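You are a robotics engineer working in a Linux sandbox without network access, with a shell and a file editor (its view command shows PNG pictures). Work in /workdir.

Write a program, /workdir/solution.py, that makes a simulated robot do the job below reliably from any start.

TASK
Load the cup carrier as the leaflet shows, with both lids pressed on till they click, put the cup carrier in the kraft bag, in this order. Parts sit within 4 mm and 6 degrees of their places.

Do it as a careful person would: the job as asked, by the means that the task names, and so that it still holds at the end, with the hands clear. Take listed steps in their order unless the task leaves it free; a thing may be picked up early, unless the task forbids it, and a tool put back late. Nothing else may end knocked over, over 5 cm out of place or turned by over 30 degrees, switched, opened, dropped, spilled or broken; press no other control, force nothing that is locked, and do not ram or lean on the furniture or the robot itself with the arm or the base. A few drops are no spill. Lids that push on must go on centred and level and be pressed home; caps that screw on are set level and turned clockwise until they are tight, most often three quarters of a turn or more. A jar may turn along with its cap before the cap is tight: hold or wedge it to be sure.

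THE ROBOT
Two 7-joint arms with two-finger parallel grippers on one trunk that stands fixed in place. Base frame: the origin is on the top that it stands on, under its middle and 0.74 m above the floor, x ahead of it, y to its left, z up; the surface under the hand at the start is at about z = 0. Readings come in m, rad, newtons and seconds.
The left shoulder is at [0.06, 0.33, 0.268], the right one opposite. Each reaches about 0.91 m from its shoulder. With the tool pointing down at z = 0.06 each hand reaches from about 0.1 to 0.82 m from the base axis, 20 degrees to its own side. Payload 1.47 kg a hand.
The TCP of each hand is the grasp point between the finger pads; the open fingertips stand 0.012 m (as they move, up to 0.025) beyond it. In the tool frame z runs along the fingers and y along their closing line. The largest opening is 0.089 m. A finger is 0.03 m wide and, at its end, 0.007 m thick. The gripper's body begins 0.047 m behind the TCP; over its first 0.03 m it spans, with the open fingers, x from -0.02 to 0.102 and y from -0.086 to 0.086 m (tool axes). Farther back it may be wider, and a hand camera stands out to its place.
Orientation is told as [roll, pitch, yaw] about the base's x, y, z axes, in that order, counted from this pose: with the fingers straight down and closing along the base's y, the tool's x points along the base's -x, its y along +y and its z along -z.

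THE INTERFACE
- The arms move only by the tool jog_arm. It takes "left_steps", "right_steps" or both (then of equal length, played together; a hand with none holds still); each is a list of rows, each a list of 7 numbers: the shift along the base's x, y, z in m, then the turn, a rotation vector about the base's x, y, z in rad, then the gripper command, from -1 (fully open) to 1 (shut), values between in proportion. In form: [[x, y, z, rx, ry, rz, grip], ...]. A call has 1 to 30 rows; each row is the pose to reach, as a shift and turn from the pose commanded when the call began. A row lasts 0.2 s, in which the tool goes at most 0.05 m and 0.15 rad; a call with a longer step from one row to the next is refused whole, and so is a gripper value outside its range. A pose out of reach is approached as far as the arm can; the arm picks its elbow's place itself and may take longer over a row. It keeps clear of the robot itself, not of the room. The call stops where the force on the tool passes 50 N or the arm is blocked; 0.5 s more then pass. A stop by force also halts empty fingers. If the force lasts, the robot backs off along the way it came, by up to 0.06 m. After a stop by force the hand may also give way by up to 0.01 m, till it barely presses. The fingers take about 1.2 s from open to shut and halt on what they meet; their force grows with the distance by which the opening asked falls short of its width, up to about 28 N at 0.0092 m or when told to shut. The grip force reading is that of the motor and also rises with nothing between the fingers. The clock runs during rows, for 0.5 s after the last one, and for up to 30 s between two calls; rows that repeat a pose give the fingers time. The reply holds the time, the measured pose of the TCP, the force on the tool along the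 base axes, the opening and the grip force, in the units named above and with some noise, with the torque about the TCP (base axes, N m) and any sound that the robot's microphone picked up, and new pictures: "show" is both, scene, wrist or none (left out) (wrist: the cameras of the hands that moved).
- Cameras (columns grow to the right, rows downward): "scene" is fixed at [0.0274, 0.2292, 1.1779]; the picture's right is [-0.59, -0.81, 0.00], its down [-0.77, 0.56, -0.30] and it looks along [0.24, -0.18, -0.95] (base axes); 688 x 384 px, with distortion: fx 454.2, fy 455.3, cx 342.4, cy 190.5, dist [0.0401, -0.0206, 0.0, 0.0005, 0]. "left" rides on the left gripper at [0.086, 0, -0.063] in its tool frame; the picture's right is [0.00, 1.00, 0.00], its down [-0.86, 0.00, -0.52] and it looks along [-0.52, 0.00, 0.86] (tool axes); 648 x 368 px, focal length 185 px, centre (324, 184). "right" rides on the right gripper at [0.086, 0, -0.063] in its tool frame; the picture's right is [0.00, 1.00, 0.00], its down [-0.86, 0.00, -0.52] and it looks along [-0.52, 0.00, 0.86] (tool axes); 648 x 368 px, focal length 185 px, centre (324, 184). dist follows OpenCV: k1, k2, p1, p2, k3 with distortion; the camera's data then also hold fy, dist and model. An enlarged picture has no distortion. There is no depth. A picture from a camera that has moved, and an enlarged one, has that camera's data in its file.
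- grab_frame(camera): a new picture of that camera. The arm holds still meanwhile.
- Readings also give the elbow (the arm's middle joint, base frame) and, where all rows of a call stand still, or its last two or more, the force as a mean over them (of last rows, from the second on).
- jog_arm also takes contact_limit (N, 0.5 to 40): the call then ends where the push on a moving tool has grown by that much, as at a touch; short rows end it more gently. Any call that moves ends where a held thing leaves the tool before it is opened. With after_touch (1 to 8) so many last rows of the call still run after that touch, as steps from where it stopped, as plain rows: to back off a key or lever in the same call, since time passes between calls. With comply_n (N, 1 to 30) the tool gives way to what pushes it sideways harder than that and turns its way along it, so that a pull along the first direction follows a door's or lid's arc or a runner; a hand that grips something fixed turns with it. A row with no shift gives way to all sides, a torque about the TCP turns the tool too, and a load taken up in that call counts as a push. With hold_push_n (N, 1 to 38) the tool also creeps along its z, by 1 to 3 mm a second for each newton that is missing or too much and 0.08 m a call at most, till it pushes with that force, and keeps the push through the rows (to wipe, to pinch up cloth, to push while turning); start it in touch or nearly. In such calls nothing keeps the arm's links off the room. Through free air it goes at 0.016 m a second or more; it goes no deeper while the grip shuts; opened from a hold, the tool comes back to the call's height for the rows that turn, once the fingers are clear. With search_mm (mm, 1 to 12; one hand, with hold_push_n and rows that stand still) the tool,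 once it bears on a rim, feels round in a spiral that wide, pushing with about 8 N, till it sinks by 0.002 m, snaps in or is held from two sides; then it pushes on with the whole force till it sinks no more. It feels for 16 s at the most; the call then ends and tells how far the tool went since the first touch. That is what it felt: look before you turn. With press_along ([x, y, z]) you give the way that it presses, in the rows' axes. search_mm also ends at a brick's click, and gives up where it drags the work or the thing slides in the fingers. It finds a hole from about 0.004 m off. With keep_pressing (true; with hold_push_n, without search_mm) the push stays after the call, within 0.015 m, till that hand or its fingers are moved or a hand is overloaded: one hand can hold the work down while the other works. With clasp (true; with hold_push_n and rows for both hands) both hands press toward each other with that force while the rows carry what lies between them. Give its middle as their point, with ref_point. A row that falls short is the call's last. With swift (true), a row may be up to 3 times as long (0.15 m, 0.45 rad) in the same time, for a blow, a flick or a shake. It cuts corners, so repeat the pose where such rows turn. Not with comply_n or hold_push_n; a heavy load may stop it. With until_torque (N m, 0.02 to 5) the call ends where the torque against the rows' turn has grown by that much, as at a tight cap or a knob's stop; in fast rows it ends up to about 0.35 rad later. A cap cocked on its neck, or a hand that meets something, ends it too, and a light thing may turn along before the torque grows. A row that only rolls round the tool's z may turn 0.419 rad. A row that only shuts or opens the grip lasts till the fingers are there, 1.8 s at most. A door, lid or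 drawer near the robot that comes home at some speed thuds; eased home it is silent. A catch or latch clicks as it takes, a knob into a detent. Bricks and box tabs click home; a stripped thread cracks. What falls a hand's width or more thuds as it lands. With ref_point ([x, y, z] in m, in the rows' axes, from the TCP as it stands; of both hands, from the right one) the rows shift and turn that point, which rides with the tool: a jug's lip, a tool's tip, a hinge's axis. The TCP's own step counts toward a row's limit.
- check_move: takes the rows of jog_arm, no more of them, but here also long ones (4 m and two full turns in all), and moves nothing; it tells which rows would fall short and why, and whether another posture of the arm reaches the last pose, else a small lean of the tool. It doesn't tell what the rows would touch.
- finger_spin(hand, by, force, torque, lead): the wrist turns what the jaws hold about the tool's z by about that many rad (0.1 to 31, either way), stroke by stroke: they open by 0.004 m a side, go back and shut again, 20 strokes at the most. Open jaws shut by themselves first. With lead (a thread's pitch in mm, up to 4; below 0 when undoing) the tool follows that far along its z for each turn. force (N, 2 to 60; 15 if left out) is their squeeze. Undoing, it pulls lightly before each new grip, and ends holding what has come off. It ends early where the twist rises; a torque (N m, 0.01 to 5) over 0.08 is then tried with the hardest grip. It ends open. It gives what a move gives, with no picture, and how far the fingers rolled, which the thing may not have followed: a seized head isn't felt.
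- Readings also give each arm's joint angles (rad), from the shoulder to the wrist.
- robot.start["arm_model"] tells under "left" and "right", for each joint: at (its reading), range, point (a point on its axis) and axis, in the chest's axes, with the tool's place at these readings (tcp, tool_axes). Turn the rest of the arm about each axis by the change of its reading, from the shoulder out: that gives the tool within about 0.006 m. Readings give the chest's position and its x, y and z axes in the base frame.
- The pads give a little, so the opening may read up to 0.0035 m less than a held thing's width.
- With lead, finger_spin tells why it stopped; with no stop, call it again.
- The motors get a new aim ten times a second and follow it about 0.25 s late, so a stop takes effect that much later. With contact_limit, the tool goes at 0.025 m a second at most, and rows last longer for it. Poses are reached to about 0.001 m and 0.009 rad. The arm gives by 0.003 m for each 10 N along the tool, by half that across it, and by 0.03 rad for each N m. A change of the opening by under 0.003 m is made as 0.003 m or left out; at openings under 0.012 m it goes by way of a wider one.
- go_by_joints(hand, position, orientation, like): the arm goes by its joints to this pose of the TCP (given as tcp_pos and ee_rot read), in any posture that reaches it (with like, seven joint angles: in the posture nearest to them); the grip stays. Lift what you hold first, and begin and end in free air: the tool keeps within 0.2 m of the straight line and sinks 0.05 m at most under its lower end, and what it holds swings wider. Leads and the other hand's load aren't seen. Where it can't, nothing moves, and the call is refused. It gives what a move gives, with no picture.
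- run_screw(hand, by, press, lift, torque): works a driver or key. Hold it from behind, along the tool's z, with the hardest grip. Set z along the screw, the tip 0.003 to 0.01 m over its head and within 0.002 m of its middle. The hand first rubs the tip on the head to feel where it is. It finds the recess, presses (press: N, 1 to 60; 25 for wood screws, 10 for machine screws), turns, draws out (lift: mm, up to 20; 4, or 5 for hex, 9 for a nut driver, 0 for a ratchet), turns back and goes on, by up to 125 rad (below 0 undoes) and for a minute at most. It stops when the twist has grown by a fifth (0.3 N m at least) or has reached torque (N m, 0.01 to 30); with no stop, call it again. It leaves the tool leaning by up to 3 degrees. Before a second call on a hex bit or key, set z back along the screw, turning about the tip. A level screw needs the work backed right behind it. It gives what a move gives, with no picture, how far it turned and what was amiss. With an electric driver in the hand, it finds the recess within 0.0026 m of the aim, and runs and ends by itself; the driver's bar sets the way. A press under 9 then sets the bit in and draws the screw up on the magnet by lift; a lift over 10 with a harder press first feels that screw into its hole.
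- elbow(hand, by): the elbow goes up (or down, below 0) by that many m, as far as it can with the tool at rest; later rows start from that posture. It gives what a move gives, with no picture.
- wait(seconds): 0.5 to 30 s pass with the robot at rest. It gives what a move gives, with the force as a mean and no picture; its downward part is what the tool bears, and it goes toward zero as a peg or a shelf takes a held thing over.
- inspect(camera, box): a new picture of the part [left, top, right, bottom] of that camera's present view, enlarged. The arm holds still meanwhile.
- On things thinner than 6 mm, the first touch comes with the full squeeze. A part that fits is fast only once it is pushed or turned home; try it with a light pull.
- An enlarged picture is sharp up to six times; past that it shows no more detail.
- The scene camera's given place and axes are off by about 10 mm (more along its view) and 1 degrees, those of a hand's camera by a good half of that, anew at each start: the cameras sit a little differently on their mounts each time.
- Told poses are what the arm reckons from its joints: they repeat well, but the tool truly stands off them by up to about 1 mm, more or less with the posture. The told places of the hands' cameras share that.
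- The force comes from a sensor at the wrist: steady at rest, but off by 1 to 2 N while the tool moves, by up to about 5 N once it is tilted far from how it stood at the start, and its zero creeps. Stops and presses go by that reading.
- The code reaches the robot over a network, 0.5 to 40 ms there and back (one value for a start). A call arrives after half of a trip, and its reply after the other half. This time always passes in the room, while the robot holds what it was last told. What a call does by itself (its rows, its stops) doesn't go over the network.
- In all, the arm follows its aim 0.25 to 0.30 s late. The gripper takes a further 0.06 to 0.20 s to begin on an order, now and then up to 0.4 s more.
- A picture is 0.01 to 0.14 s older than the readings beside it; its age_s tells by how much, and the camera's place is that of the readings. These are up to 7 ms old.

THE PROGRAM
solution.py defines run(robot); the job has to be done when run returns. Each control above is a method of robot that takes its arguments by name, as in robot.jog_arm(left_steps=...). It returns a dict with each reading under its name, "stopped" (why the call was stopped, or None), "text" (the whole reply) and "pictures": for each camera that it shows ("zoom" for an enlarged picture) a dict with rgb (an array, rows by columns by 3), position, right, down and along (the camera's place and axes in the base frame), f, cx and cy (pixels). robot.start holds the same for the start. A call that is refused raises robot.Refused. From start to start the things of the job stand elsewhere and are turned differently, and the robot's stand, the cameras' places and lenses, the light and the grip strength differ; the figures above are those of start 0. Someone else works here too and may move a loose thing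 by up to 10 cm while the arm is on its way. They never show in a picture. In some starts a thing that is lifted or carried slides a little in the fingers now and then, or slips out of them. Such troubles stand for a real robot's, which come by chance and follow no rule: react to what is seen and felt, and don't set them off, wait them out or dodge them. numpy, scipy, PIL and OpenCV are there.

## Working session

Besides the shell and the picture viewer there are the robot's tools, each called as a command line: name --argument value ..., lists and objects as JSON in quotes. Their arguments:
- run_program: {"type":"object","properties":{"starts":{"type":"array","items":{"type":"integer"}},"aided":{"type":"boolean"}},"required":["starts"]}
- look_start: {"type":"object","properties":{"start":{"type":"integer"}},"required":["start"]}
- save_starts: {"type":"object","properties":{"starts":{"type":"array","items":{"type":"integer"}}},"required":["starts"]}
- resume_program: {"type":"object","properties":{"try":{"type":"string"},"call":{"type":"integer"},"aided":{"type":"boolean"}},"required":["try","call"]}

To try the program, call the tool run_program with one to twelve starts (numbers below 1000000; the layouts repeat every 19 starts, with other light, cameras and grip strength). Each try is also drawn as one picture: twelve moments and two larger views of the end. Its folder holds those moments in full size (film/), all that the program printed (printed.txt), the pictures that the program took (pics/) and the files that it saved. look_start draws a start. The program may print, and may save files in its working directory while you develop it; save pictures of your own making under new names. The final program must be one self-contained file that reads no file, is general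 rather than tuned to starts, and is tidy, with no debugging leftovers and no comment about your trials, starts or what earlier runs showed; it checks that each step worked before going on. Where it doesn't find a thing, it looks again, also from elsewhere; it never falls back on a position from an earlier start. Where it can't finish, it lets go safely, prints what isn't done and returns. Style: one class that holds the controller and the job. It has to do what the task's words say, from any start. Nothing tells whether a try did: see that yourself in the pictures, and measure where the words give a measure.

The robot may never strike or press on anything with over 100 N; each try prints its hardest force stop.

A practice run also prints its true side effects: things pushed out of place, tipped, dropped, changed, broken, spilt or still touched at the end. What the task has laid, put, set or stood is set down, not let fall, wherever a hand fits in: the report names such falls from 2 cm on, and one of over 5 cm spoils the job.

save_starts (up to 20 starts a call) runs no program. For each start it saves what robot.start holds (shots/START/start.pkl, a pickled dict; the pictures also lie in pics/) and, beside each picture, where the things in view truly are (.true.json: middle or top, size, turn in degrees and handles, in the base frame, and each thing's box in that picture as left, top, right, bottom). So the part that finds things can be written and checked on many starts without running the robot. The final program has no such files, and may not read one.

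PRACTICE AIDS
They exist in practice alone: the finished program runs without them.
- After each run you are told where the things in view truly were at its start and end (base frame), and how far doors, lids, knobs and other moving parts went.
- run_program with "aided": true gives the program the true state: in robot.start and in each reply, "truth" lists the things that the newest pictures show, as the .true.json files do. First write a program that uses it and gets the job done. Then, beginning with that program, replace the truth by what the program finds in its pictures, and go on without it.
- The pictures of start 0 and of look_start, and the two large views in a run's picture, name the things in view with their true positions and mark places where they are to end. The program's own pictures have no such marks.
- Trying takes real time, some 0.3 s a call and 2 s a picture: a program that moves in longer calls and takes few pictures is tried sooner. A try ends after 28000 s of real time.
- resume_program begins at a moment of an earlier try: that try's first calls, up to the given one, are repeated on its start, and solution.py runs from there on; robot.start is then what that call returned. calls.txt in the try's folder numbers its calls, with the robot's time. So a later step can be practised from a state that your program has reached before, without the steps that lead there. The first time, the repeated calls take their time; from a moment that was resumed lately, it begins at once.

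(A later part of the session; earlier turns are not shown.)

```bash
cd /workdir && cat src/30_motion.py src/40_plan.py
```

```text
    def obstacles(self, moving=None, into_bag=False):
        """The solids of all known things but the one that moves, with the wall behind the leaflet."""
        bagging = moving and (into_bag or any(map(moving.rests_on, self.all("bag"))))
        extra = {"leaflet": [WALL], "bag": [] if bagging else [BAG_HANDLES]}
        return [solid for thing in self.things if not thing.rests_on(moving)
                for solid in placed(thing.frame, SOLIDS[thing.kind] + extra.get(thing.kind, []))] + ([] if self.all("leaflet") else UNSEEN)

    @staticmethod
    def load_beads(thing, way):
        """Spheres, in the tool frame, round a thing that is held this way."""
        return np.c_[moved(np.linalg.inv(way.tool), BEADS[thing.kind][:, :3]), BEADS[thing.kind][:, 3]]

    def transit_gap(self, hand, postures):
        """For each posture, how much room is left beyond what a move through free air needs."""
        held, opening = self.held, self.opening[hand]
        load = self.load_beads(held, self.way) if held else None
        low = block((-2, 2), (-2, 2), (-1, 0.165 if self.all("bag") else 0.275))
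        gap = np.min([self.robot_gap(hand, postures, opening, load) - 0.02,
                      self.room_gap(hand, postures, opening, self.obstacles(held) + [TABLE], load) - 0.02,
                      self.room_gap(hand, postures, opening, [low], load, first_link=7)], 0)
        if held and held.kind in ("cup", "carrier"):
            leans = lean(self.tool_at(hand, postures) @ np.linalg.inv(self.way.tool))
            gap = np.minimum(gap, 0.1 * (0.12 + 2 * lean(self.way.tool @ DOWN) - leans))
        return gap

    # ------------------------------------------------------------------------------ motion

    def jog(self, hand, changes, **options):
        rows = [[*map(float, change), 1 - 2 * self.opening[hand] / OPEN] for change in changes]
        self.call("jog_arm", **{hand + "_steps": rows}, **options)

    def glide(self, hand, target, step, **options):
        """Move the tool along a straight line; tells whether it got there."""
        start = self.tool(hand)
        change = np.r_[target[:3, 3] - start[:3, 3], turn_between(start, target)]
        count = int(min(max(np.linalg.norm(change[:3]) / step, np.linalg.norm(change[3:]) / 0.05), 29)) + 1
        self.jog(hand, np.linspace(0, change, count + 1)[1:], **options)
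        return not self.reply["stopped"] and np.linalg.norm(self.tool(hand)[:3, 3] - target[:3, 3]) < 0.003

    def reach(self, hand, target):
        """Move the tool slowly, stopping at a touch; tells whether it got to the target."""
        self.glide(hand, target, 0.005, contact_limit=4)
        return np.linalg.norm(self.tool(hand)[:3, 3] - target[:3, 3]) < 0.003

    def grip(self, hand, opening):
        """Drive the fingers to an opening; gives the opening that they reach."""
        self.opening[hand] = opening
        self.jog(hand, np.zeros((2, 6)))
        return self.reply[hand + "_grip_width"]

    def swing(self, hand, posture):
        """Turn the joints evenly toward a posture, as far as the tool stays near a straight line."""
        for share in (1, 0.5, 0.3, 0.15):
            postures = self.joints(hand) + np.outer(np.linspace(0, share, 12), posture - self.joints(hand))
            tools = self.tool_at(hand, postures)
            points = tools[:, :3, 3]
            stray = cdist(points, np.linspace(points[0], points[-1], 12)).min(1).max()
            if stray < 0.15 and points[:, 2].min() > points[[0, -1], 2].min() - 0.035:
                break
        angles = Rotation.from_matrix((tools[-1] @ DOWN)[:3, :3]).as_euler("xyz")
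        try:
            self.call("go_by_joints", hand=hand, position=points[-1].tolist(), orientation=angles.tolist(), like=postures[-1].tolist())
        except self.robot.Refused:
            return self.carry(hand, posture) if np.abs(posture - self.joints(hand)).max() < 1 else 0
        return share if not self.reply["stopped"] and np.abs(self.joints(hand) - postures[-1]).max() < 0.7 else 0

    def carry(self, hand, posture):
        """Lead the tool gently along the way toward a posture; the carrier is kept level, so that nothing in it tips."""
        joints, start = self.joints(hand), self.tool(hand)
        for share in (1, 0.5, 0.3, 0.15):
            ease = share * (1 - np.cos(np.linspace(0, np.pi, 31))) / 2
            tools = self.tool_at(hand, joints + np.outer(ease, posture - joints))
            if self.holds("carrier"):
                tools = np.array([steadied(tool @ np.linalg.inv(self.way.tool), self.way.point) @ self.way.tool for tool in tools])
            if max(np.linalg.norm(np.diff(tools[:, :3, 3], axis=0), axis=1).max() / 0.025,
                   np.linalg.norm(turn_between(tools[:-1], tools[1:]), axis=1).max() / 0.09) < 1:
                break
        self.jog(hand, np.c_[tools[1:, :3, 3] - tools[0, :3, 3], turn_between(start, tools[1:])])
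        return share if np.linalg.norm(self.tool(hand)[:3, 3] - tools[-1, :3, 3]) < 0.01 else 0

    def route(self, hand, goal, barred=()):
        """The postures of the shortest free way to a goal posture, or None."""
        start = self.joints(hand)
        ends = np.array([start, goal])
        shifts = [pose(Z * 0.12)] + [pose(0.14 * spin[:3, 0] + Z * 0.03) for spin in ROUND[::3]]
        beside, good = self.solve(hand, np.vstack([shift @ self.tool_at(hand, ends) for shift in shifts]), np.tile(ends, (len(shifts), 1)))
        stops = [self.arms[hand].stops + np.r_[np.zeros(6), roll] for roll in ends[:, 6]]
        nodes = np.vstack([beside[good], *stops])
        nodes = np.vstack([ends, nodes[self.transit_gap(hand, nodes) > 0]])
        need = np.minimum(self.transit_gap(hand, ends) - 0.003, 0)
        queue, done = [(0.0, 0.0, [0])], set()
        while queue:
            _, length, path = heapq.heappop(queue)
            if path[-1] in done:
                continue
            if len(path) > 1:
                leg = nodes[path[-2:]]
                between = np.linspace(*leg, int(np.abs(leg[1] - leg[0]).max() / 0.1) + 2)
                least = min(need[0] * (path[-2] == 0), need[1] * (path[-1] == 1))
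                if any(np.abs(leg[1] - other).max() < 0.01 for other in barred if len(path) == 2) or any(
                        self.transit_gap(hand, between[k::4]).min() < least for k in range(min(4, len(between)))):
                    continue
            if path[-1] == 1:
                return nodes[path[1:]]
            done.add(path[-1])
            ahead = length + 0.4 + np.linalg.norm(nodes - nodes[path[-1]], axis=1)
            for node in set(range(len(nodes))) - done if len(path) < 5 else {1}:
                heapq.heappush(queue, (ahead[node] + np.linalg.norm(nodes[node] - goal), ahead[node], path + [node]))
        return None

    def travel(self, hand, goal):
        """Take an arm through free air to a posture; tells whether it got there."""
        barred = []
        for _ in range(16):
            way = self.route(hand, goal, barred)
            if way is None:
                break
            share = (self.carry if self.holds("carrier") else self.swing)(hand, way[0])
            if self.held:
                self.check_grip()
            if share == 1 and len(way) == 1:
                return True
            if share == 0:
                barred.append(way[0])
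        return False

    def park(self, hand):
        """Swing an arm behind the table, out of the other's way; tells whether it is there."""
        posture = self.folded(hand, 2.8, 0.35, 0.5, self.joints(hand)[6])
        return np.abs(posture - self.joints(hand)).max() < 0.3 or self.travel(hand, posture)

    def use(self, hand):
        if not self.park(OTHER[hand]):
            raise Unfinished(f"the {OTHER[hand]} arm finds no way to its resting place")
        self.working = hand

    # ------------------------------------------------------------------------------ planning

    @staticmethod
    def hand_room(tools, opening, rise, solids):
        """For each tool pose, the least gap between the hand and the solids on its way straight up."""
        cloud = np.vstack([HAND_SKIN, skin(fingers(opening), 0.012)])
        near = [solid for solid in solids if distance(tools[0, :3, 3] + np.outer((0, 0.1, 0.2), Z), [solid]).min() < 0.3]
        points = cloud @ np.swapaxes(tools[:, :3, :3], 1, 2) + tools[:, None, :3, 3]
        gaps = [distance(points + Z * up, near).min(1) for up in np.linspace(0, rise, 4) ** 2 / rise]
        return np.min(gaps + [points[:, :len(HAND_SKIN), 2].min(1)], 0)

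    def station(self, hand, thing, frames, way, opening, solids, path=None):
        """The best tool pose for holding a thing in one of these frames and the posture above it, or None.

        The tool comes straight down, unless a path of shifts from that pose is given. The margin runs
        from 0, where something only just clears, to 1, where all has ample room.
        """
        arm, tools, rise = self.arms[hand], frames @ way.tool, max(headroom(thing.kind, frames[0]), 0.05)
        tips = tools[:, 2, 3] + (tools[:, 2, :3] @ skin(fingers(opening), 0.1).T).min(1)
        tools = tools[(np.abs(tools[:, 2, 1]) < 0.3) & (tools[:, 2, 2] < 0.05) & (tips > -0.0005)]
        offset = frames[0, :3, 3] - arm.shoulder
        if not len(tools) or np.hypot(*offset[:2]) > 0.72 + 0.25 * np.hypot(*tools[0, :2, 2]):
            return None
        # The fingers come as close to what a lying thing rests on as the thing's own underside.
        margin = np.minimum((self.hand_room(pose(Z * 0.004 * (lean(frames[0]) > 1)) @ tools, opening, rise, solids) - 0.003) / 0.012, 1)
        for side, tool in self.failures:
            alike = (np.linalg.norm(tools[:, :3, 3] - tool[:3, 3], axis=1) < 0.03) & (np.linalg.norm(turn_between(tool, tools), axis=1) < 0.5)
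            margin = np.where(alike & (side == hand), margin / 3 - 0.05, margin)
        seeds = [[-SIDE[hand] * np.arctan2(offset[1], offset[0]) - swivel, -0.3, swivel, 1.9, 0, 1.5, roll]
                 for swivel, roll in ((0, -1.6), (0, 1.6), (0.6, -1.5), (-0.6, -1.5), (0.6, 1.5), (-0.6, 1.5))]
        tools, margin = np.repeat(tools, len(seeds), 0), np.repeat(margin, len(seeds))
        postures = above = np.resize(seeds, (len(tools), 7))
        load = self.load_beads(thing, way) - [0, 0, 0, 0.025]
        for step, shift in enumerate(np.linspace(Z * rise, 0, 5) if path is None else path):
            keep = margin > 0
            if not keep.any():
                return None
            tools, margin, above = tools[keep], margin[keep], above[keep]
            postures, good = self.solve(hand, pose(shift) @ tools, postures[keep], 6 if step else 25)
            if not step:
                above = postures
            slack = np.minimum(np.minimum(postures - arm.low, arm.high - postures).min(1), postures[:, 3] - 0.5)
            gaps = np.minimum(self.robot_gap(hand, postures, opening, load, arm.other),
                              self.room_gap(hand, postures, opening, solids + [TABLE], last_link=6))
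            margin = np.min([margin, np.where(good, (slack - 0.05) / 0.15, -1), (gaps - 0.017) / 0.025], 0)
        merit = np.sqrt(np.maximum(margin, 0)) - 0.1 * np.abs(above[:, [2, 4]]).sum(1) - 0.01 * np.abs(above[:, 6])
        best = np.argmax(merit - (margin <= 0))
        return SimpleNamespace(margin=margin[best], merit=merit[best], tool=tools[best], above=above[best]) if margin[best] > 0 else None

    def picks(self, thing, spins=None):
        """The hands, holds and stations that can take a thing up, plainest holds first."""
        if thing is self.held:
            yield self.working, self.way, SimpleNamespace(merit=1, margin=1)
            return
        solids = self.obstacles(thing)
        spins = SPINS.get(thing.kind, ROUND)[:1 if thing.kind == "carrier" else None] if spins is None else spins
        if thing.kind in REVERSIBLE and lean(thing.frame) > 1.3:
            spins = np.concatenate([spins, spins @ about(Z * REVERSIBLE[thing.kind] / 2, X * np.pi)])
        frames = steadied(thing.frame, HOLDS[thing.kind][0].point) @ spins
        for way in HOLDS[thing.kind] if lean(thing.frame) < 0.85 else SIDE_HOLDS.get(thing.kind, []):
            for hand in (self.working, OTHER[self.working]):
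                pick = self.station(hand, thing, frames, way, way.spread, solids)
                if pick:
                    yield hand, way, pick

    def plan(self, thing, seats, picks, spins=None):
        """The best of these picks that also brings the thing to one of the seats, or None."""
        solids, best = self.obstacles(thing, any(seat.entry is not None for seat in seats)), None
        spins = SPINS.get(thing.kind, ROUND) if spins is None else spins
        for hand, way, pick in picks:
            handicap = way.cost + 0.1 * (hand != self.working)
            if best and best.merit > 0.95 - way.cost:
                break
            for seat in seats:
                if not best or pick.merit - handicap > best.merit:
                    place = self.station(hand, thing, seat.frame @ spins, way, way.width + RELEASE, solids, seat.entry)
                    merit = place and 0.75 * min(pick.merit, place.merit) + 0.25 * max(pick.merit, place.merit) - handicap
                    if place and (not best or merit > best.merit):
                        best = SimpleNamespace(merit=merit, margin=min(pick.margin, place.margin), thing=thing, hand=hand,
                                               way=way, pick=pick, place=place, seat=seat)
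        return best

    def clutter(self, thing):
        """All that takes up room on the table but this thing, the robot's own feet included."""
        feet = [solid for arm in self.arms.values() for solid in placed(pose(arm.shoulder * [1, 1, 0]), [post(0.07, 0, 0.4)])]
        bag = placed(self.all("bag")[0].frame, [block((-0.09, 0.09), (-0.13, 0.13), (0, 0.15))])
        return self.obstacles(thing) + feet + bag + [block((-0.15, 0.06), (-0.05, 0.05), (0, 0.4))]

    def free_spots(self, thing, hand):
        """Frames on the table where a thing has room and this hand can work on it, the roomiest first."""
        grid = np.stack(np.meshgrid(np.arange(-0.2, 0.7, 0.02), np.arange(-0.8, 0.8, 0.02), [0]), -1).reshape(-1, 3)
        grid = grid[self.ground.find_simplex(grid[:, :2]) >= 0]
        spins, probes = ROUND[:1], np.array([(0, 0, 0.01, 0.06), (0, 0, 0.2, 0.08)])
        if thing.kind == "carrier":
            spins, probes = ROUND, np.array([(x, y, 0.01, 0.03) for x in np.linspace(-0.08, 0.08, 6) for y in (-0.04, 0, 0.04)]
                                            + [(x, y, 0.2, 0.08) for x in (-0.07, 0, 0.07) for y in (-0.02, 0.05)])
        frames = np.array([pose(point) @ spins for point in grid]).reshape(-1, 4, 4)
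        points = probes[:, :3] @ np.swapaxes(frames[:, :3, :3], 1, 2) + frames[:, None, :3, 3]
        room = (distance(points, self.clutter(thing)) - probes[:, 3]).min(1)
        reach = {side: np.linalg.norm(frames[:, :2, 3] - arm.shoulder[:2], axis=1) for side, arm in self.arms.items()}
        merit = np.minimum(room, 0.03) - 0.1 * np.abs(reach[hand] - 0.38) - 0.05 * np.maximum(reach[OTHER[hand]] - 0.55, 0)
        merit[room < 0] = -np.inf
        while np.isfinite(merit.max()):
            frame = frames[np.argmax(merit)]
            yield frame
            merit[(np.linalg.norm(frames[:, :2, 3] - frame[:2, 3], axis=1) < 0.06) & (frames[:, :3, 0] @ frame[:3, 0] > 0.8)] = -np.inf

    def plan_shift(self, thing, picks, part=None, lying=False):
        """A plan that brings a thing to a free spot, or None.

        If a part is given, it has to be one after which that part can be loaded, or stood up if it is laid down.
        """
        with thing.imagined(pose(-Z)):
            wanted = picks if part in (None, thing) or not picks else list(self.picks(part))
        spots = islice(self.free_spots(thing, max(wanted, key=lambda pick: pick[2].merit)[0]), 5 if lying else 14) if wanted else ()
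        for spot, rest in product(spots, ROUND[::4] @ FALLEN[thing.kind][0][0] if lying else ROUND[:1]):
            shift = self.plan(thing, [Thing(thing.kind, spot @ rest)], picks, ROUND[:1 if thing.kind == "carrier" else None])
            if shift and part:
                with thing.imagined(shift.place.tool @ np.linalg.inv(shift.way.tool)):
                    then = self.plan(part, self.seats(part) + [Thing(part.kind, spot)] * (lying and part.kind != "straw"), self.picks(part))
            if shift and (not part or then and then.margin > 0.1):
                return shift
        return None

    def moves(self, part):
        """Plans that seat a part, then such that shift it, the carrier or a neighbour so that it can be seated."""
        thing, carrier = self.held or part, self.all("carrier")[0]
        if thing is part:
            yield self.plan(part, self.seats(part), self.picks(part))
        picks, fallen = list(self.picks(thing)), lean(thing.frame) > 0.15
        if picks and not (self.held or fallen or part is carrier):
            yield self.plan_shift(carrier, list(self.picks(carrier)), part)
        if thing.kind != "straw":
            yield self.plan_shift(thing, picks, part)
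            yield (fallen or self.held) and self.plan_shift(thing, picks)
        if fallen and thing.kind in SIDE_HOLDS:
            yield self.plan_shift(thing, picks, thing, lying=True)
        for other in [] if self.held else self.things:
            if other.kind in HOLDS and other is not part and not other.base and np.linalg.norm(other.frame[:2, 3] - part.frame[:2, 3]) < 0.25:
                yield self.plan_shift(other, list(self.picks(other)), part)

    def plan_push(self, thing):
        """The hand, its way and station, and the shift by which shut fingers can push a thing to a roomier place; or None."""
        points, clutter, solids = moved(thing.frame, SKINS[thing.kind]), self.clutter(thing), self.obstacles(thing)
        middle, centre = points.mean(0) * [1, 1, 0], self.ground.points.mean(0)

        def merit(shift):
            reach = min(np.linalg.norm((middle + shift - arm.shoulder)[:2]) for arm in self.arms.values())
            return min(distance(middle + shift + Z * 0.02, clutter), 0.1) - 0.4 * max(abs(reach - 0.43) - 0.12, 0) - 0.05 * np.linalg.norm(shift)

        for shift in sorted(np.vstack([length * ROUND[:, :3, 0] for length in (0.05, 0.1)]), key=merit, reverse=True):
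            free = distance(points + np.linspace(0, shift, 6)[:, None], clutter).min(1)
            inward = self.ground.find_simplex((middle + shift)[:2]) >= 0 or shift[:2] @ unit(centre - middle[:2]) > 0.03
            if not inward or free.min() < min(free[0], 0.004) - 0.001:
                continue
            ray = middle + Z * 0.005 - np.outer(np.arange(0, 0.15, 0.003), unit(shift))
            start = ray[np.argmax(distance(ray, placed(thing.frame, SOLIDS[thing.kind])) > 0.022)] * [1, 1, 0]
            stroke = shift + 0.015 * unit(shift)
            swept = [solid for share in (0, 0.5, 1) for solid in placed(pose(-share * stroke), solids)] + placed(thing.frame, SOLIDS[thing.kind])
            for way, hand in product(PUSHES, (self.working, OTHER[self.working])):
                station = self.station(hand, thing, pose(start) @ ROUND, way, 0, swept, [Z * 0.27, Z * 0.14, Z * 0, stroke / 2, stroke])
                if station:
                    return SimpleNamespace(hand=hand, way=way, station=station, stroke=stroke, shift=shift)
        return None

    def next_move(self, part):
        """The first move toward seating a part that has some room to spare, else the first of all, else None."""
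        first = None
        for plan in filter(None, self.moves(part)):
            if self.held or plan.margin > 0.08:
                return plan
            first = first or plan
        return first
```

```bash
cd /workdir && cat src/50_see.py src/60_find.py
```

```text
    # ------------------------------------------------------------------------------ cameras

    def camera(self, view):
        mount = self.mounts[view.hand]
        return view.told @ pose(mount[:3], mount[3:])

    def project(self, view, points):
        """Pixels and depths of points."""
        camera = self.camera(view)
        local = (points - camera[:3, 3]) @ camera[:3, :3]
        return view.focal * local[..., :2] / np.maximum(local[..., 2:], 1e-3) + view.centre, local[..., 2]

    def calibrate(self, hand, views):
        """Find how a camera truly sits on its hand: the rays to a feature in two pictures have to meet."""
        sift, matcher, pairs = cv2.SIFT_create(500, contrastThreshold=0.015, enable_precise_upscale=True), cv2.BFMatcher(), []
        for view in views:
            if view.features is None:
                grey = (255 * (cv2.cvtColor(view.rgb, cv2.COLOR_RGB2GRAY) / 255) ** 0.6).astype(np.uint8)
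                keys, codes = sift.detectAndCompute(grey, None)
                view.features = np.array([(*(key.pt - view.centre) / view.focal, 1) for key in keys]), codes
        for (i, one), (j, two) in combinations(enumerate(view.features for view in views), 2):
            if min(len(one[0]), len(two[0])) > 2:
                pairs += [(i, j, *one[0][best.queryIdx], *two[0][best.trainIdx])
                          for best, second in matcher.knnMatch(one[1], two[1], k=2) if best.distance < 0.72 * second.distance]
        pairs, told = np.array(pairs).reshape(-1, 8), np.array([view.told for view in views])
        pairs = pairs[np.abs(pairs[:, 2:4] - pairs[:, 5:7]).max(1) > 0.02]

        def misses(mount):
            one, two = (told @ pose(mount[:3], mount[3:]))[pairs[:, :2].T.astype(int)]
            rays = [np.einsum("nij,nj->ni", camera[:, :3, :3], ray) for camera, ray in ((one, pairs[:, 2:5]), (two, pairs[:, 5:]))]
            base, normal = two[:, :3, 3] - one[:, :3, 3], np.cross(*rays)
            lines = [np.einsum("nij,ni->nj", camera[:, :3, :2], np.cross(base, ray)) for camera, ray in zip((two, one), rays)]
            depth = (np.cross(base, rays[1]) * normal).sum(1) / (normal ** 2).sum(1)
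            return views[0].focal * (base * normal).sum(1) / np.linalg.norm(np.hstack(lines), axis=1), one[:, 2, 3] + depth * rays[0][:, 2]

        mount = np.zeros(6)
        miss, height = misses(mount)
        pairs = pairs[(np.abs(miss) < 20) & (height > -0.9) & (height < 0.28)]
        for scale in (5, 2, 1, 0.5):
            mount = least_squares(lambda mount: np.r_[misses(mount)[0], 40 * mount], mount, loss="cauchy", f_scale=scale, x_scale=0.01).x
        self.mounts[hand] = mount
        return np.count_nonzero(np.abs(misses(mount)[0]) < 1)

    # ------------------------------------------------------------------------------ measuring

    def edges_in(self, view, kind, frame, others):
        """The edges that a view can show of a thing in this frame, past the other solids."""
        eye = self.camera(view)[:3, 3]
        edges = facing_edges(kind, moved(np.linalg.inv(frame), eye))
        if kind == "napkin" and self.holds(kind):
            squeezed = self.way.tool[:3, 1]
            edges["point"] -= np.outer(edges["point"] @ squeezed, squeezed) * (1 - self.way.gripped / (self.way.width + 0.001))
        pixels, depth = self.project(view, moved(frame, edges["point"]))
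        edges = edges[(depth > 0.03) & (depth < 0.6) & (np.abs(pixels - view.size / 2) < view.size / 2 - 4).all(1)]
        for solids, grown in ((placed(frame, SOLIDS[kind]), -0.0052), (others + view.fingers, 0.001)):
            if len(edges):
                edges = edges[~hidden(moved(frame, edges["point"]), eye, solids, grown)]
        return edges

    def match(self, view, edges, reach):
        """For each edge point, the nearest step in the picture across it.

        Gives how far off it is in pixels, its contrast from 0 to 1, and the pixels per m by which a
        shift of the point, along each base axis, moves it that way.
        """
        pixels, depth = self.project(view, edges["point"])
        axes = self.camera(view)[:3, :3]
        effect = (view.focal * axes.T[:2] - (pixels - view.centre)[:, :, None] * axes.T[2]) / depth[:, None, None]
        across = unit(np.einsum("nij,nj->ni", effect, edges["tangent"]))[:, ::-1] * [1, -1]
        across *= np.sign(np.einsum("ni,nij,nj->n", across, effect, edges["rise"]))[:, None]
        span = max(reach * view.focal / depth.mean(), 1.5)
        step = max(span / 10, 0.6)
        offsets = step * np.arange(-int(span / step) - 5, int(span / step) + 6)
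        grid = (pixels[:, None] + offsets[:, None] * across[:, None]).astype(np.float32)
        along = across[:, None, ::-1].astype(np.float32) * np.float32([1, -1])
        colours = np.mean([cv2.remap(view.rgb, grid + aside * along, None, cv2.INTER_LINEAR, borderMode=cv2.BORDER_REPLICATE)
                           for aside in (-1, 0, 1)], 0)
        slope = gaussian_filter1d(np.einsum("nkc,nc->nk", colours, edges["tone"]), 1.3, order=1) * 5 / (colours.mean((1, 2))[:, None] + 15)
        slope = np.maximum(slope, -slope * edges["flip"][:, None])
        before, middle, after = slope[:, :-2], slope[:, 1:-1], slope[:, 2:]
        merit = np.tanh(2 * middle) * (middle >= before) * (middle > after) * np.exp(-0.7 * (offsets[1:-1] / span) ** 2)
        best = np.arange(len(edges)), merit.argmax(1)
        shift = 0.5 * (after - before)[best] / np.maximum((2 * middle - before - after)[best], 1e-9)
        found = merit[best] > 0
        return (offsets[1:-1][best[1]] + step * shift) * found, np.tanh(2 * middle[best]) * found, np.einsum("ni,nij->nj", across, effect)

    @staticmethod
    def settle(effects, misses, weights, scale, leeway, offset):
        """The change that best removes the misses, outliers aside, within a leeway about an earlier value."""
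        change, scale = np.zeros(len(leeway)), np.maximum(scale, 0.35)
        for ease in (3, 2, 1.4, 1, 1):
            trust = weights / (1 + ((misses - effects @ change) / (ease * scale)) ** 2) ** 2 / scale ** 2
            change = np.linalg.solve(effects.T * trust @ effects + np.diag(leeway ** -2.0), effects.T * trust @ misses - offset / leeway ** 2)
        return change

    def sightings(self, thing, views):
        """The views that show a thing, each with the edges that it shows."""
        others = [solid for other in self.things if other is not thing for solid in placed(other.frame, SOLIDS[other.kind])]
        return [(view, edges) for view in views for edges in [self.edges_in(view, thing.kind, thing.frame, others)] if len(edges) > 4]

    def shown(self, thing, views):
        """The share of a thing's edges that the best of the views shows."""
        return max((len(edges) for _, edges in self.sightings(thing, views)), default=0) / len(EDGES[thing.kind])

    def evidence(self, frame, sightings, reach):
        """The points, misses, contrasts and effects of all edges seen of a thing in this frame."""
        parts = [(edges["point"], *self.match(view, edges, reach)) for view, own in sightings for edges in [turned(frame, own)]]
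        return [np.concatenate(column) for column in zip(*parts)]

    def fit(self, thing, views, reach, leeway=STANDING, axes=np.eye(3)):
        """Move a thing to where the views show it, from at most reach away; gives how well they agree, 0 to 1.

        The leeway tells how freely it may shift along and turn about each of the axes.
        """
        frame, total, sightings = thing.frame, np.zeros(6), self.sightings(thing, views)
        if sum(len(edges) for _, edges in sightings) < 12:
            return 0.0
        for reach in np.geomspace(reach, 0.0015, 3 + int(reach > 0.005) + int(reach > 0.015)):
            points, misses, contrasts, effects = self.evidence(frame, sightings, reach)
            pivot, density = points.mean(0), np.linalg.norm(effects, axis=1)
            effects = np.c_[effects @ axes, np.cross(points - pivot, effects) @ axes]
            change = self.settle(effects, misses, contrasts, 0.25 * reach * density, leeway, total)
            frame, total = pose(pivot + axes @ change[:3], axes @ change[3:]) @ pose(-pivot) @ frame, total + change
        thing.frame = frame
        return float(np.mean(contrasts * (np.abs(misses - effects @ change) < np.maximum(0.0012 * density, 0.8))))

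    def fit_from(self, thing, starts, views, *settings):
        """Fit a thing from each of several (handicap, frame) and keep the best, not merely the most hidden; gives its score."""
        fits = []
        for handicap, thing.frame in starts:
            fits.append((self.shown(thing, views) ** 0.5, self.fit(thing, views, *settings) - handicap, thing.frame))
        _, score, thing.frame = max(fits, key=lambda fit: fit[0] * fit[1])
        return score

    def locate(self, thing, views, reach, leeway=STANDING):
        """Fit a thing near its last frame; a straw may have tipped in its hole since."""
        starts, pivot = [(0, thing.frame)], Z * 0.025
        if thing.kind == "straw" and thing.base:
            upright = steadied(thing.frame, pivot)
            starts += [(0.02, upright)] + [(0.04, upright @ about(pivot, tip * spin[:3, 0])) for tip in (0.05, 0.09) for spin in ROUND[::2]]
        return self.fit_from(thing, starts, views, reach, SEATED if thing.socketed else leeway)

    def refine_mount(self, hand, views):
        """Correct a camera's mount by the edges of the known things."""
        effects, misses, contrasts = [], [], []
        for thing in self.things:
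            for view, edges in self.sightings(thing, [view for view in views if view.hand == hand and thing.kind not in ("bag", "leaflet")]):
                points, miss, contrast, effect = self.evidence(thing.frame, [(view, edges)], 0.003)
                camera = self.camera(view)
                effects += list(-np.c_[effect @ camera[:3, :3], np.cross(points - camera[:3, 3], effect) @ camera[:3, :3]])
                misses, contrasts = misses + list(miss), contrasts + list(contrast)
        if effects:
            self.mounts[hand] += self.settle(np.array(effects), np.array(misses), np.array(contrasts), 0.6, np.repeat([0.0003, 0.0006], 3), 0)

    # ------------------------------------------------------------------------------ searching

    def slopes(self, views, corner, cells, cell, height, tone):
        """How a tone changes along x and y on a level grid, as a mean over the views."""
        sums, x, y = np.zeros((3, *cells), np.float32), *(corner[k] + cell * np.arange(cells[k], dtype=np.float32) for k in (0, 1))
        for view in views:
            camera = self.camera(view)
            lens = np.array([[view.focal, 0, view.centre[0]], [0, view.focal, view.centre[1]], Z])
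            mapping = lens @ camera[:3, :3].T @ np.c_[cell * Y, cell * X, np.r_[corner, height] - camera[:3, 3]]
            above_fingers = view.rgb[:max(int(view.centre[1] + 0.316 * view.focal), 1)]
            plane = cv2.warpPerspective(cv2.cvtColor(above_fingers, cv2.COLOR_RGB2RGBA), mapping, tuple(cells[::-1]),
                                        flags=cv2.INTER_LINEAR | cv2.WARP_INVERSE_MAP).astype(np.float32)
            mixed = cv2.GaussianBlur(cv2.transform(plane, np.array([[*tone, 0], [1 / 3, 1 / 3, 1 / 3, 0], [0, 0, 0, 1 / 255]])), (5, 5), 0.9)
            mixed, level, inside = cv2.split(mixed)
            slope = np.array([cv2.Sobel(mixed, -1, *order) for order in ((0, 1), (1, 0))]) / (level + 15)
            rise = np.float32(camera[2, 3] - height)
            span = np.sqrt((x[:, None] - np.float32(camera[0, 3])) ** 2 + (y - np.float32(camera[1, 3])) ** 2 + rise ** 2)
            ahead = np.add.outer(mapping[2, 1] * np.arange(cells[0]), mapping[2, 0] * np.arange(cells[1])) > 0.03 - mapping[2, 2]
            weight = (cv2.erode(inside, None) > 0.999) * ahead * rise / span * np.minimum(0.35 / span, 1) ** 2
            sums[:2] += slope * (weight / np.sqrt(1 + (slope ** 2).sum(0)))
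            sums[2] += weight
        return sums[:2] / (sums[2] + 0.4)

    def candidates(self, kind, views, low, high, rests):
        """Where between two corners the views look most like such a thing in each of the rests: (likeness, frame)."""
        shapes = [turned(rest, facing_edges(kind, moved(np.linalg.inv(rest), Z * 0.4)) if lean(rest) else np.concatenate(CURVES[kind][0]))
                  for rest in rests]
        size = max(np.linalg.norm(shape["point"][:, :2], axis=1).max() for shape in shapes)
        cell = 0.002 if size < 0.09 else 0.003 if size < 0.13 else 0.006
        border, cells, fields, found = int(size / cell) + 2, ((np.array(high) - low) / cell).astype(int), {}, []
        for rest, edges in zip(rests, shapes):
            step = 0.005 if lean(rest) else 0.001
            levels = [(round(point[2] / step) * step, tuple(tone)) for point, tone in zip(edges["point"], edges["tone"])]
            for level in set(levels) - set(fields):
                fields[level] = self.slopes(views, np.subtract(low, border * cell), cells + 2 * border, cell, *level)
            best, yaws = np.zeros((2, *cells), np.float32)
            turns = 360 if lean(rest) or kind in ("carrier", "leaflet") else 180 if kind in ("stand", "bag", "napkin") else 1
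            for yaw in np.radians(np.arange(0, turns, 4)):
                score, shape = np.zeros(cells, np.float32), turned(pose(turn=Z * yaw), edges)
                for (i, j), rise, level in zip(np.rint(shape["point"][:, :2] / cell).astype(int) + border, unit(shape["rise"][:, :2]), levels):
                    for slope, share in zip(fields[level], rise):
                        cv2.scaleAdd(slope[i:i + cells[0], j:j + cells[1]], share / len(edges), score, score)
                yaws[score > best] = yaw
                best = np.maximum(best, score)
            peaks = np.argwhere((best == maximum_filter(best, int(max(size * (not lean(rest)), 0.02) / cell))) & (best > 0.02))
            found += [(best[tuple(peak)], pose((*(low + cell * peak), 0), Z * yaws[tuple(peak)]) @ rest)
                      for peak in sorted(peaks, key=lambda peak: -best[tuple(peak)])[:6]]
        return found

    def find(self, kind, views, low, high, rests=ROUND[:1], leeway=STANDING):
        """What the views show of a kind between two corners, clear of the known things: (score, frame), the surest first."""
        solids, found = [solid for other in self.things for solid in placed(other.frame, SOLIDS[other.kind])], []
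        body = np.vstack([SKINS[kind], Z * 0.005])
        for likeness, frame in self.candidates(kind, views, low, high, rests):
            thing = Thing(kind, frame)
            score = self.fit(thing, views, 0.02 if kind in ("leaflet", "bag") else 0.006, leeway)
            if kind == "bag" and thing.frame[0, 0] < 0:
                thing.frame = thing.frame @ ROUND[12]
            if min(distance(moved(thing.frame, body), solids).min(), moved(thing.frame, EDGES[kind]["point"])[:, 2].min()) > -0.004:
                found.append((score * likeness ** 0.5, score, thing.frame))
        return [(score, frame) for _, score, frame in sorted(found, key=lambda entry: -entry[0]) if score > SURE]

    def redness(self, cup, views):
        """How much redder than green the dot on a cup looks."""
        values = []
        for view in views:
            pixels, depth = self.project(view, moved(cup.frame, np.array([(0, 0, 0.115), (0.015, 0, 0.115)])))
            if depth[0] > 0.05 and (np.abs(pixels - view.size / 2) < view.size / 2 - 2).all():
                dot, white = view.rgb[tuple(np.rint(pixels).astype(int).T[::-1])] + 10.0
                values.append(RED @ (dot / white))
        return np.median(values)

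    # ------------------------------------------------------------------------------ looking

    def look(self):
        hand = self.working
        self.call("wait", seconds=0.5)
        return View(hand, self.robot.grab_frame(camera=hand)["pictures"][hand], self.tool(hand), self.reply[hand + "_grip_width"])

    def close_up(self, view, points, border=10):
        """An enlarged picture of these points from where a view was just taken."""
        pixels, _ = self.project(view, points)
        low, high = np.clip([pixels.min(0) - border, pixels.max(0) + border], 0, view.size)
        half = np.maximum((high - low) / 2, view.size / 10)
        middle = np.clip((low + high) / 2, half, view.size - half)
        box = np.r_[middle - half, middle + half].astype(int).tolist()
        return View(view.hand, self.robot.inspect(camera=view.hand, box=box)["pictures"]["zoom"], view.tool, self.reply[view.hand + "_grip_width"])

    def sweep(self, hand, spot, detail=None):
        """Views from all round a spot on the table, and if some points are given close-ups of them too."""
        self.use(hand)
        postures, views = [], []
        for k in range(5):
            stance = pose(Z * 0.34, Y * 0.25 * (k % 3 - 1)) @ DOWN
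            if self.held:
                stance = pose((0, 0.2 if self.held.kind == "carrier" else 0.05, headroom(self.held.kind, np.eye(4)))) @ self.way.tool
            posture = self.plain_posture(hand, pose((*spot, 0), Z * (0.4 * np.pi * k + 3 * spot[1])) @ stance)
            if posture is not None and self.transit_gap(hand, posture[None])[0] > 0:
                postures.append(posture)
        for posture in sorted(postures, key=lambda posture: posture[6], reverse=bool(self.joints(hand)[6] > 0)):
            if self.travel(hand, posture):
                views.append(self.look())
                if detail is not None:
                    views.append(self.close_up(views[-1], detail))
        return views

    def survey(self):
        """Calibrate both cameras and find all things, looking from more spots until none is missing or in doubt."""
        views, near = [], np.array([-0.15, -0.75])
        for hand, spots in SPOTS.items():
            own = self.sweep(hand, spots[0]) + self.sweep(hand, spots[1])
            if self.calibrate(hand, own) < 40:
                raise Unfinished(f"the {hand} camera shows too little to be calibrated")
            views += own
        self.things = [Thing("leaflet", frame) for _, frame in self.find("leaflet", views, near, (0.8, 0.9))[:1]]
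        for more, sure in (([("left", 2), ("left", 3)], 0.42), ([("left", 4), ("right", 3), ("right", 2), ("right", 4)], SURE)):
            views += [view for hand, number in more for view in self.sweep(hand, SPOTS[hand][number])]
            self.things = []
            for kind, count in COUNTS.items():
                found = self.find(kind, views, near, (0.8 if kind == "leaflet" else 0.62, 0.85))
                for score, frame in found:
                    apart = all(np.linalg.norm(frame[:2, 3] - other.frame[:2, 3]) > 0.02 for other in self.all(kind))
                    if apart and len(self.all(kind)) < count and score > sure:
                        self.things.append(Thing(kind, frame))
            missing = [kind for kind, count in COUNTS.items() if len(self.all(kind)) < count]
            if not missing:
                break
        else:
            raise Unfinished("these are not to be seen: " + ", ".join(missing))
        stand = self.all("stand")[0]
        stocks = [[Thing(kind, turn @ pose(place), stand) for kind, place in STOCK] for turn in ROUND[::12]]
        self.things += max(stocks, key=lambda stock: sum(self.fit(thing, views, 0.004, SEATED) for thing in stock))
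        for _ in range(2):
            for hand in SIDE:
                self.refine_mount(hand, views)
            for thing in self.things:
                self.locate(thing, views, 0.004)
        for cup, colour in zip(sorted(self.all("cup"), key=lambda cup: self.redness(cup, views)), ("green", "red")):
            cup.colour = colour
        self.ground = Delaunay(np.vstack([moved(thing.frame, SKINS[thing.kind])[:, :2] for thing in self.things if thing.kind != "leaflet"]))

    def confirm(self, thing, views, reach, leeway=STANDING):
        """Fit a thing to views if they agree with it; tells False where they should show it and do not."""
        before, shown = thing.place, self.shown(thing, views)
        if self.locate(thing, views, reach, leeway) > SURE:
            return True
        thing.place = before
        return shown < 0.25 or thing in self.vouched

    def watch(self, thing):
        """Measure a thing from where the hand stands, and see that those around it are still in place."""
        view, missing = self.look(), []
        for other in self.things:
            if not (other.base or other.kind == "leaflet" or other is self.held or np.linalg.norm(other.frame[:2, 3] - thing.frame[:2, 3]) > 0.3):
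                before = other.place
                if not self.confirm(other, [view], 0.006):
                    missing.append(other)
                if not thing.rests_on(other) or other.kind == "bag" and other is not thing:
                    other.place = before
        if missing:
            raise Missing(*missing)
        if thing.kind == "bag":
            return view
        before, points = thing.frame, moved(thing.frame, SKINS[thing.kind])
        close = self.close_up(view, points[points[:, 2] < 0.06] if thing.kind == "carrier" else points)
        if not self.confirm(thing, [close], 0.004, NEARBY):
            raise Missing(thing)
        if not thing.socketed:
            # Its height is known, so a seeming change of height is the camera's error along the line of sight.
            camera = self.camera(view)
            sight = points.mean(0) - camera[:3, 3]
            error = sight * (thing.frame[2, 3] - before[2, 3]) / min(sight[2], -0.03)
            thing.frame = pose(-error) @ thing.frame
            if abs(before[2, 3]) < 0.001:
                self.mounts[view.hand][:3] -= 0.4 * np.clip(error @ camera[:3, :3], -0.002, 0.002)
        return view

    def check_load(self, thing, views):
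        """See that the parts that go along with a thing are still in their places."""
        missing = [part for part in self.things if part.base is thing and not self.confirm(part, views, 0.004)]
        if missing:
            raise Missing(*missing)

    def search(self, thing, views, spot, radius):
        """The score and frame of the likeliest way in which a thing rests near a spot."""
        everything, self.things = self.things, [other for other in self.things if not other.rests_on(thing)]
        flat, propped = FALLEN.get(thing.kind, ([], []))
        found = self.find(thing.kind, views, spot - radius, spot + radius, [np.eye(4)] + flat)
        if propped and radius < 0.2:
            found += [(score - 0.05, frame) for score, frame in self.find(thing.kind, views, spot - radius, spot + radius, propped, PROPPED)]
        self.things = everything
        return max(found, key=lambda entry: entry[0], default=(0, None))

    def find_again(self, thing):
        """Look for a thing from all round its last place, and from farther spots if need be; tells whether it is seen."""
        last, spot, views = thing.frame, moved(thing.frame, SKINS[thing.kind]).mean(0)[:2], []
        hands = [self.working] if self.held else sorted(SIDE, key=lambda side: np.linalg.norm(spot - self.arms[side].shoulder[:2]))
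        home = self.arms[hands[0]].shoulder[:2] + (0.25, 0)
        lookouts = [(hands[0], spot + share * (home - spot), spot, radius) for share, radius in ((0, 0.15), (0.5, 0.19))]
        lookouts += sorted(((hand, np.array(far), np.array(far), 0.25) for hand in hands for far in SPOTS[hand]),
                           key=lambda lookout: np.linalg.norm(lookout[1] - spot))[:0 if thing.base and thing.base.kind != "stand" else None]
        self.vouched.append(thing)
        for hand, stance, middle, radius in lookouts:
            views = views[-6:] + self.sweep(hand, stance, moved(pose((*middle, 0)), 0.8 * radius * ROUND[:, :3, 0]))
            if len(views) < 6:
                continue
            stays = self.locate(thing, views, 0.006)
            score, frame = self.search(thing, views, middle, radius) if stays < 0.55 else (0, None)
            if score > max(stays + 0.08, SURE + 0.1):
                backward = thing.kind == "stand" and frame[:3, 0] @ last[:3, 0] < 0
                thing.base, thing.place = None, frame @ ROUND[12 * backward]
            elif stays < SURE + 0.07:
                thing.frame = last
                continue
            self.check_load(thing, views)
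            return True
        return False
```

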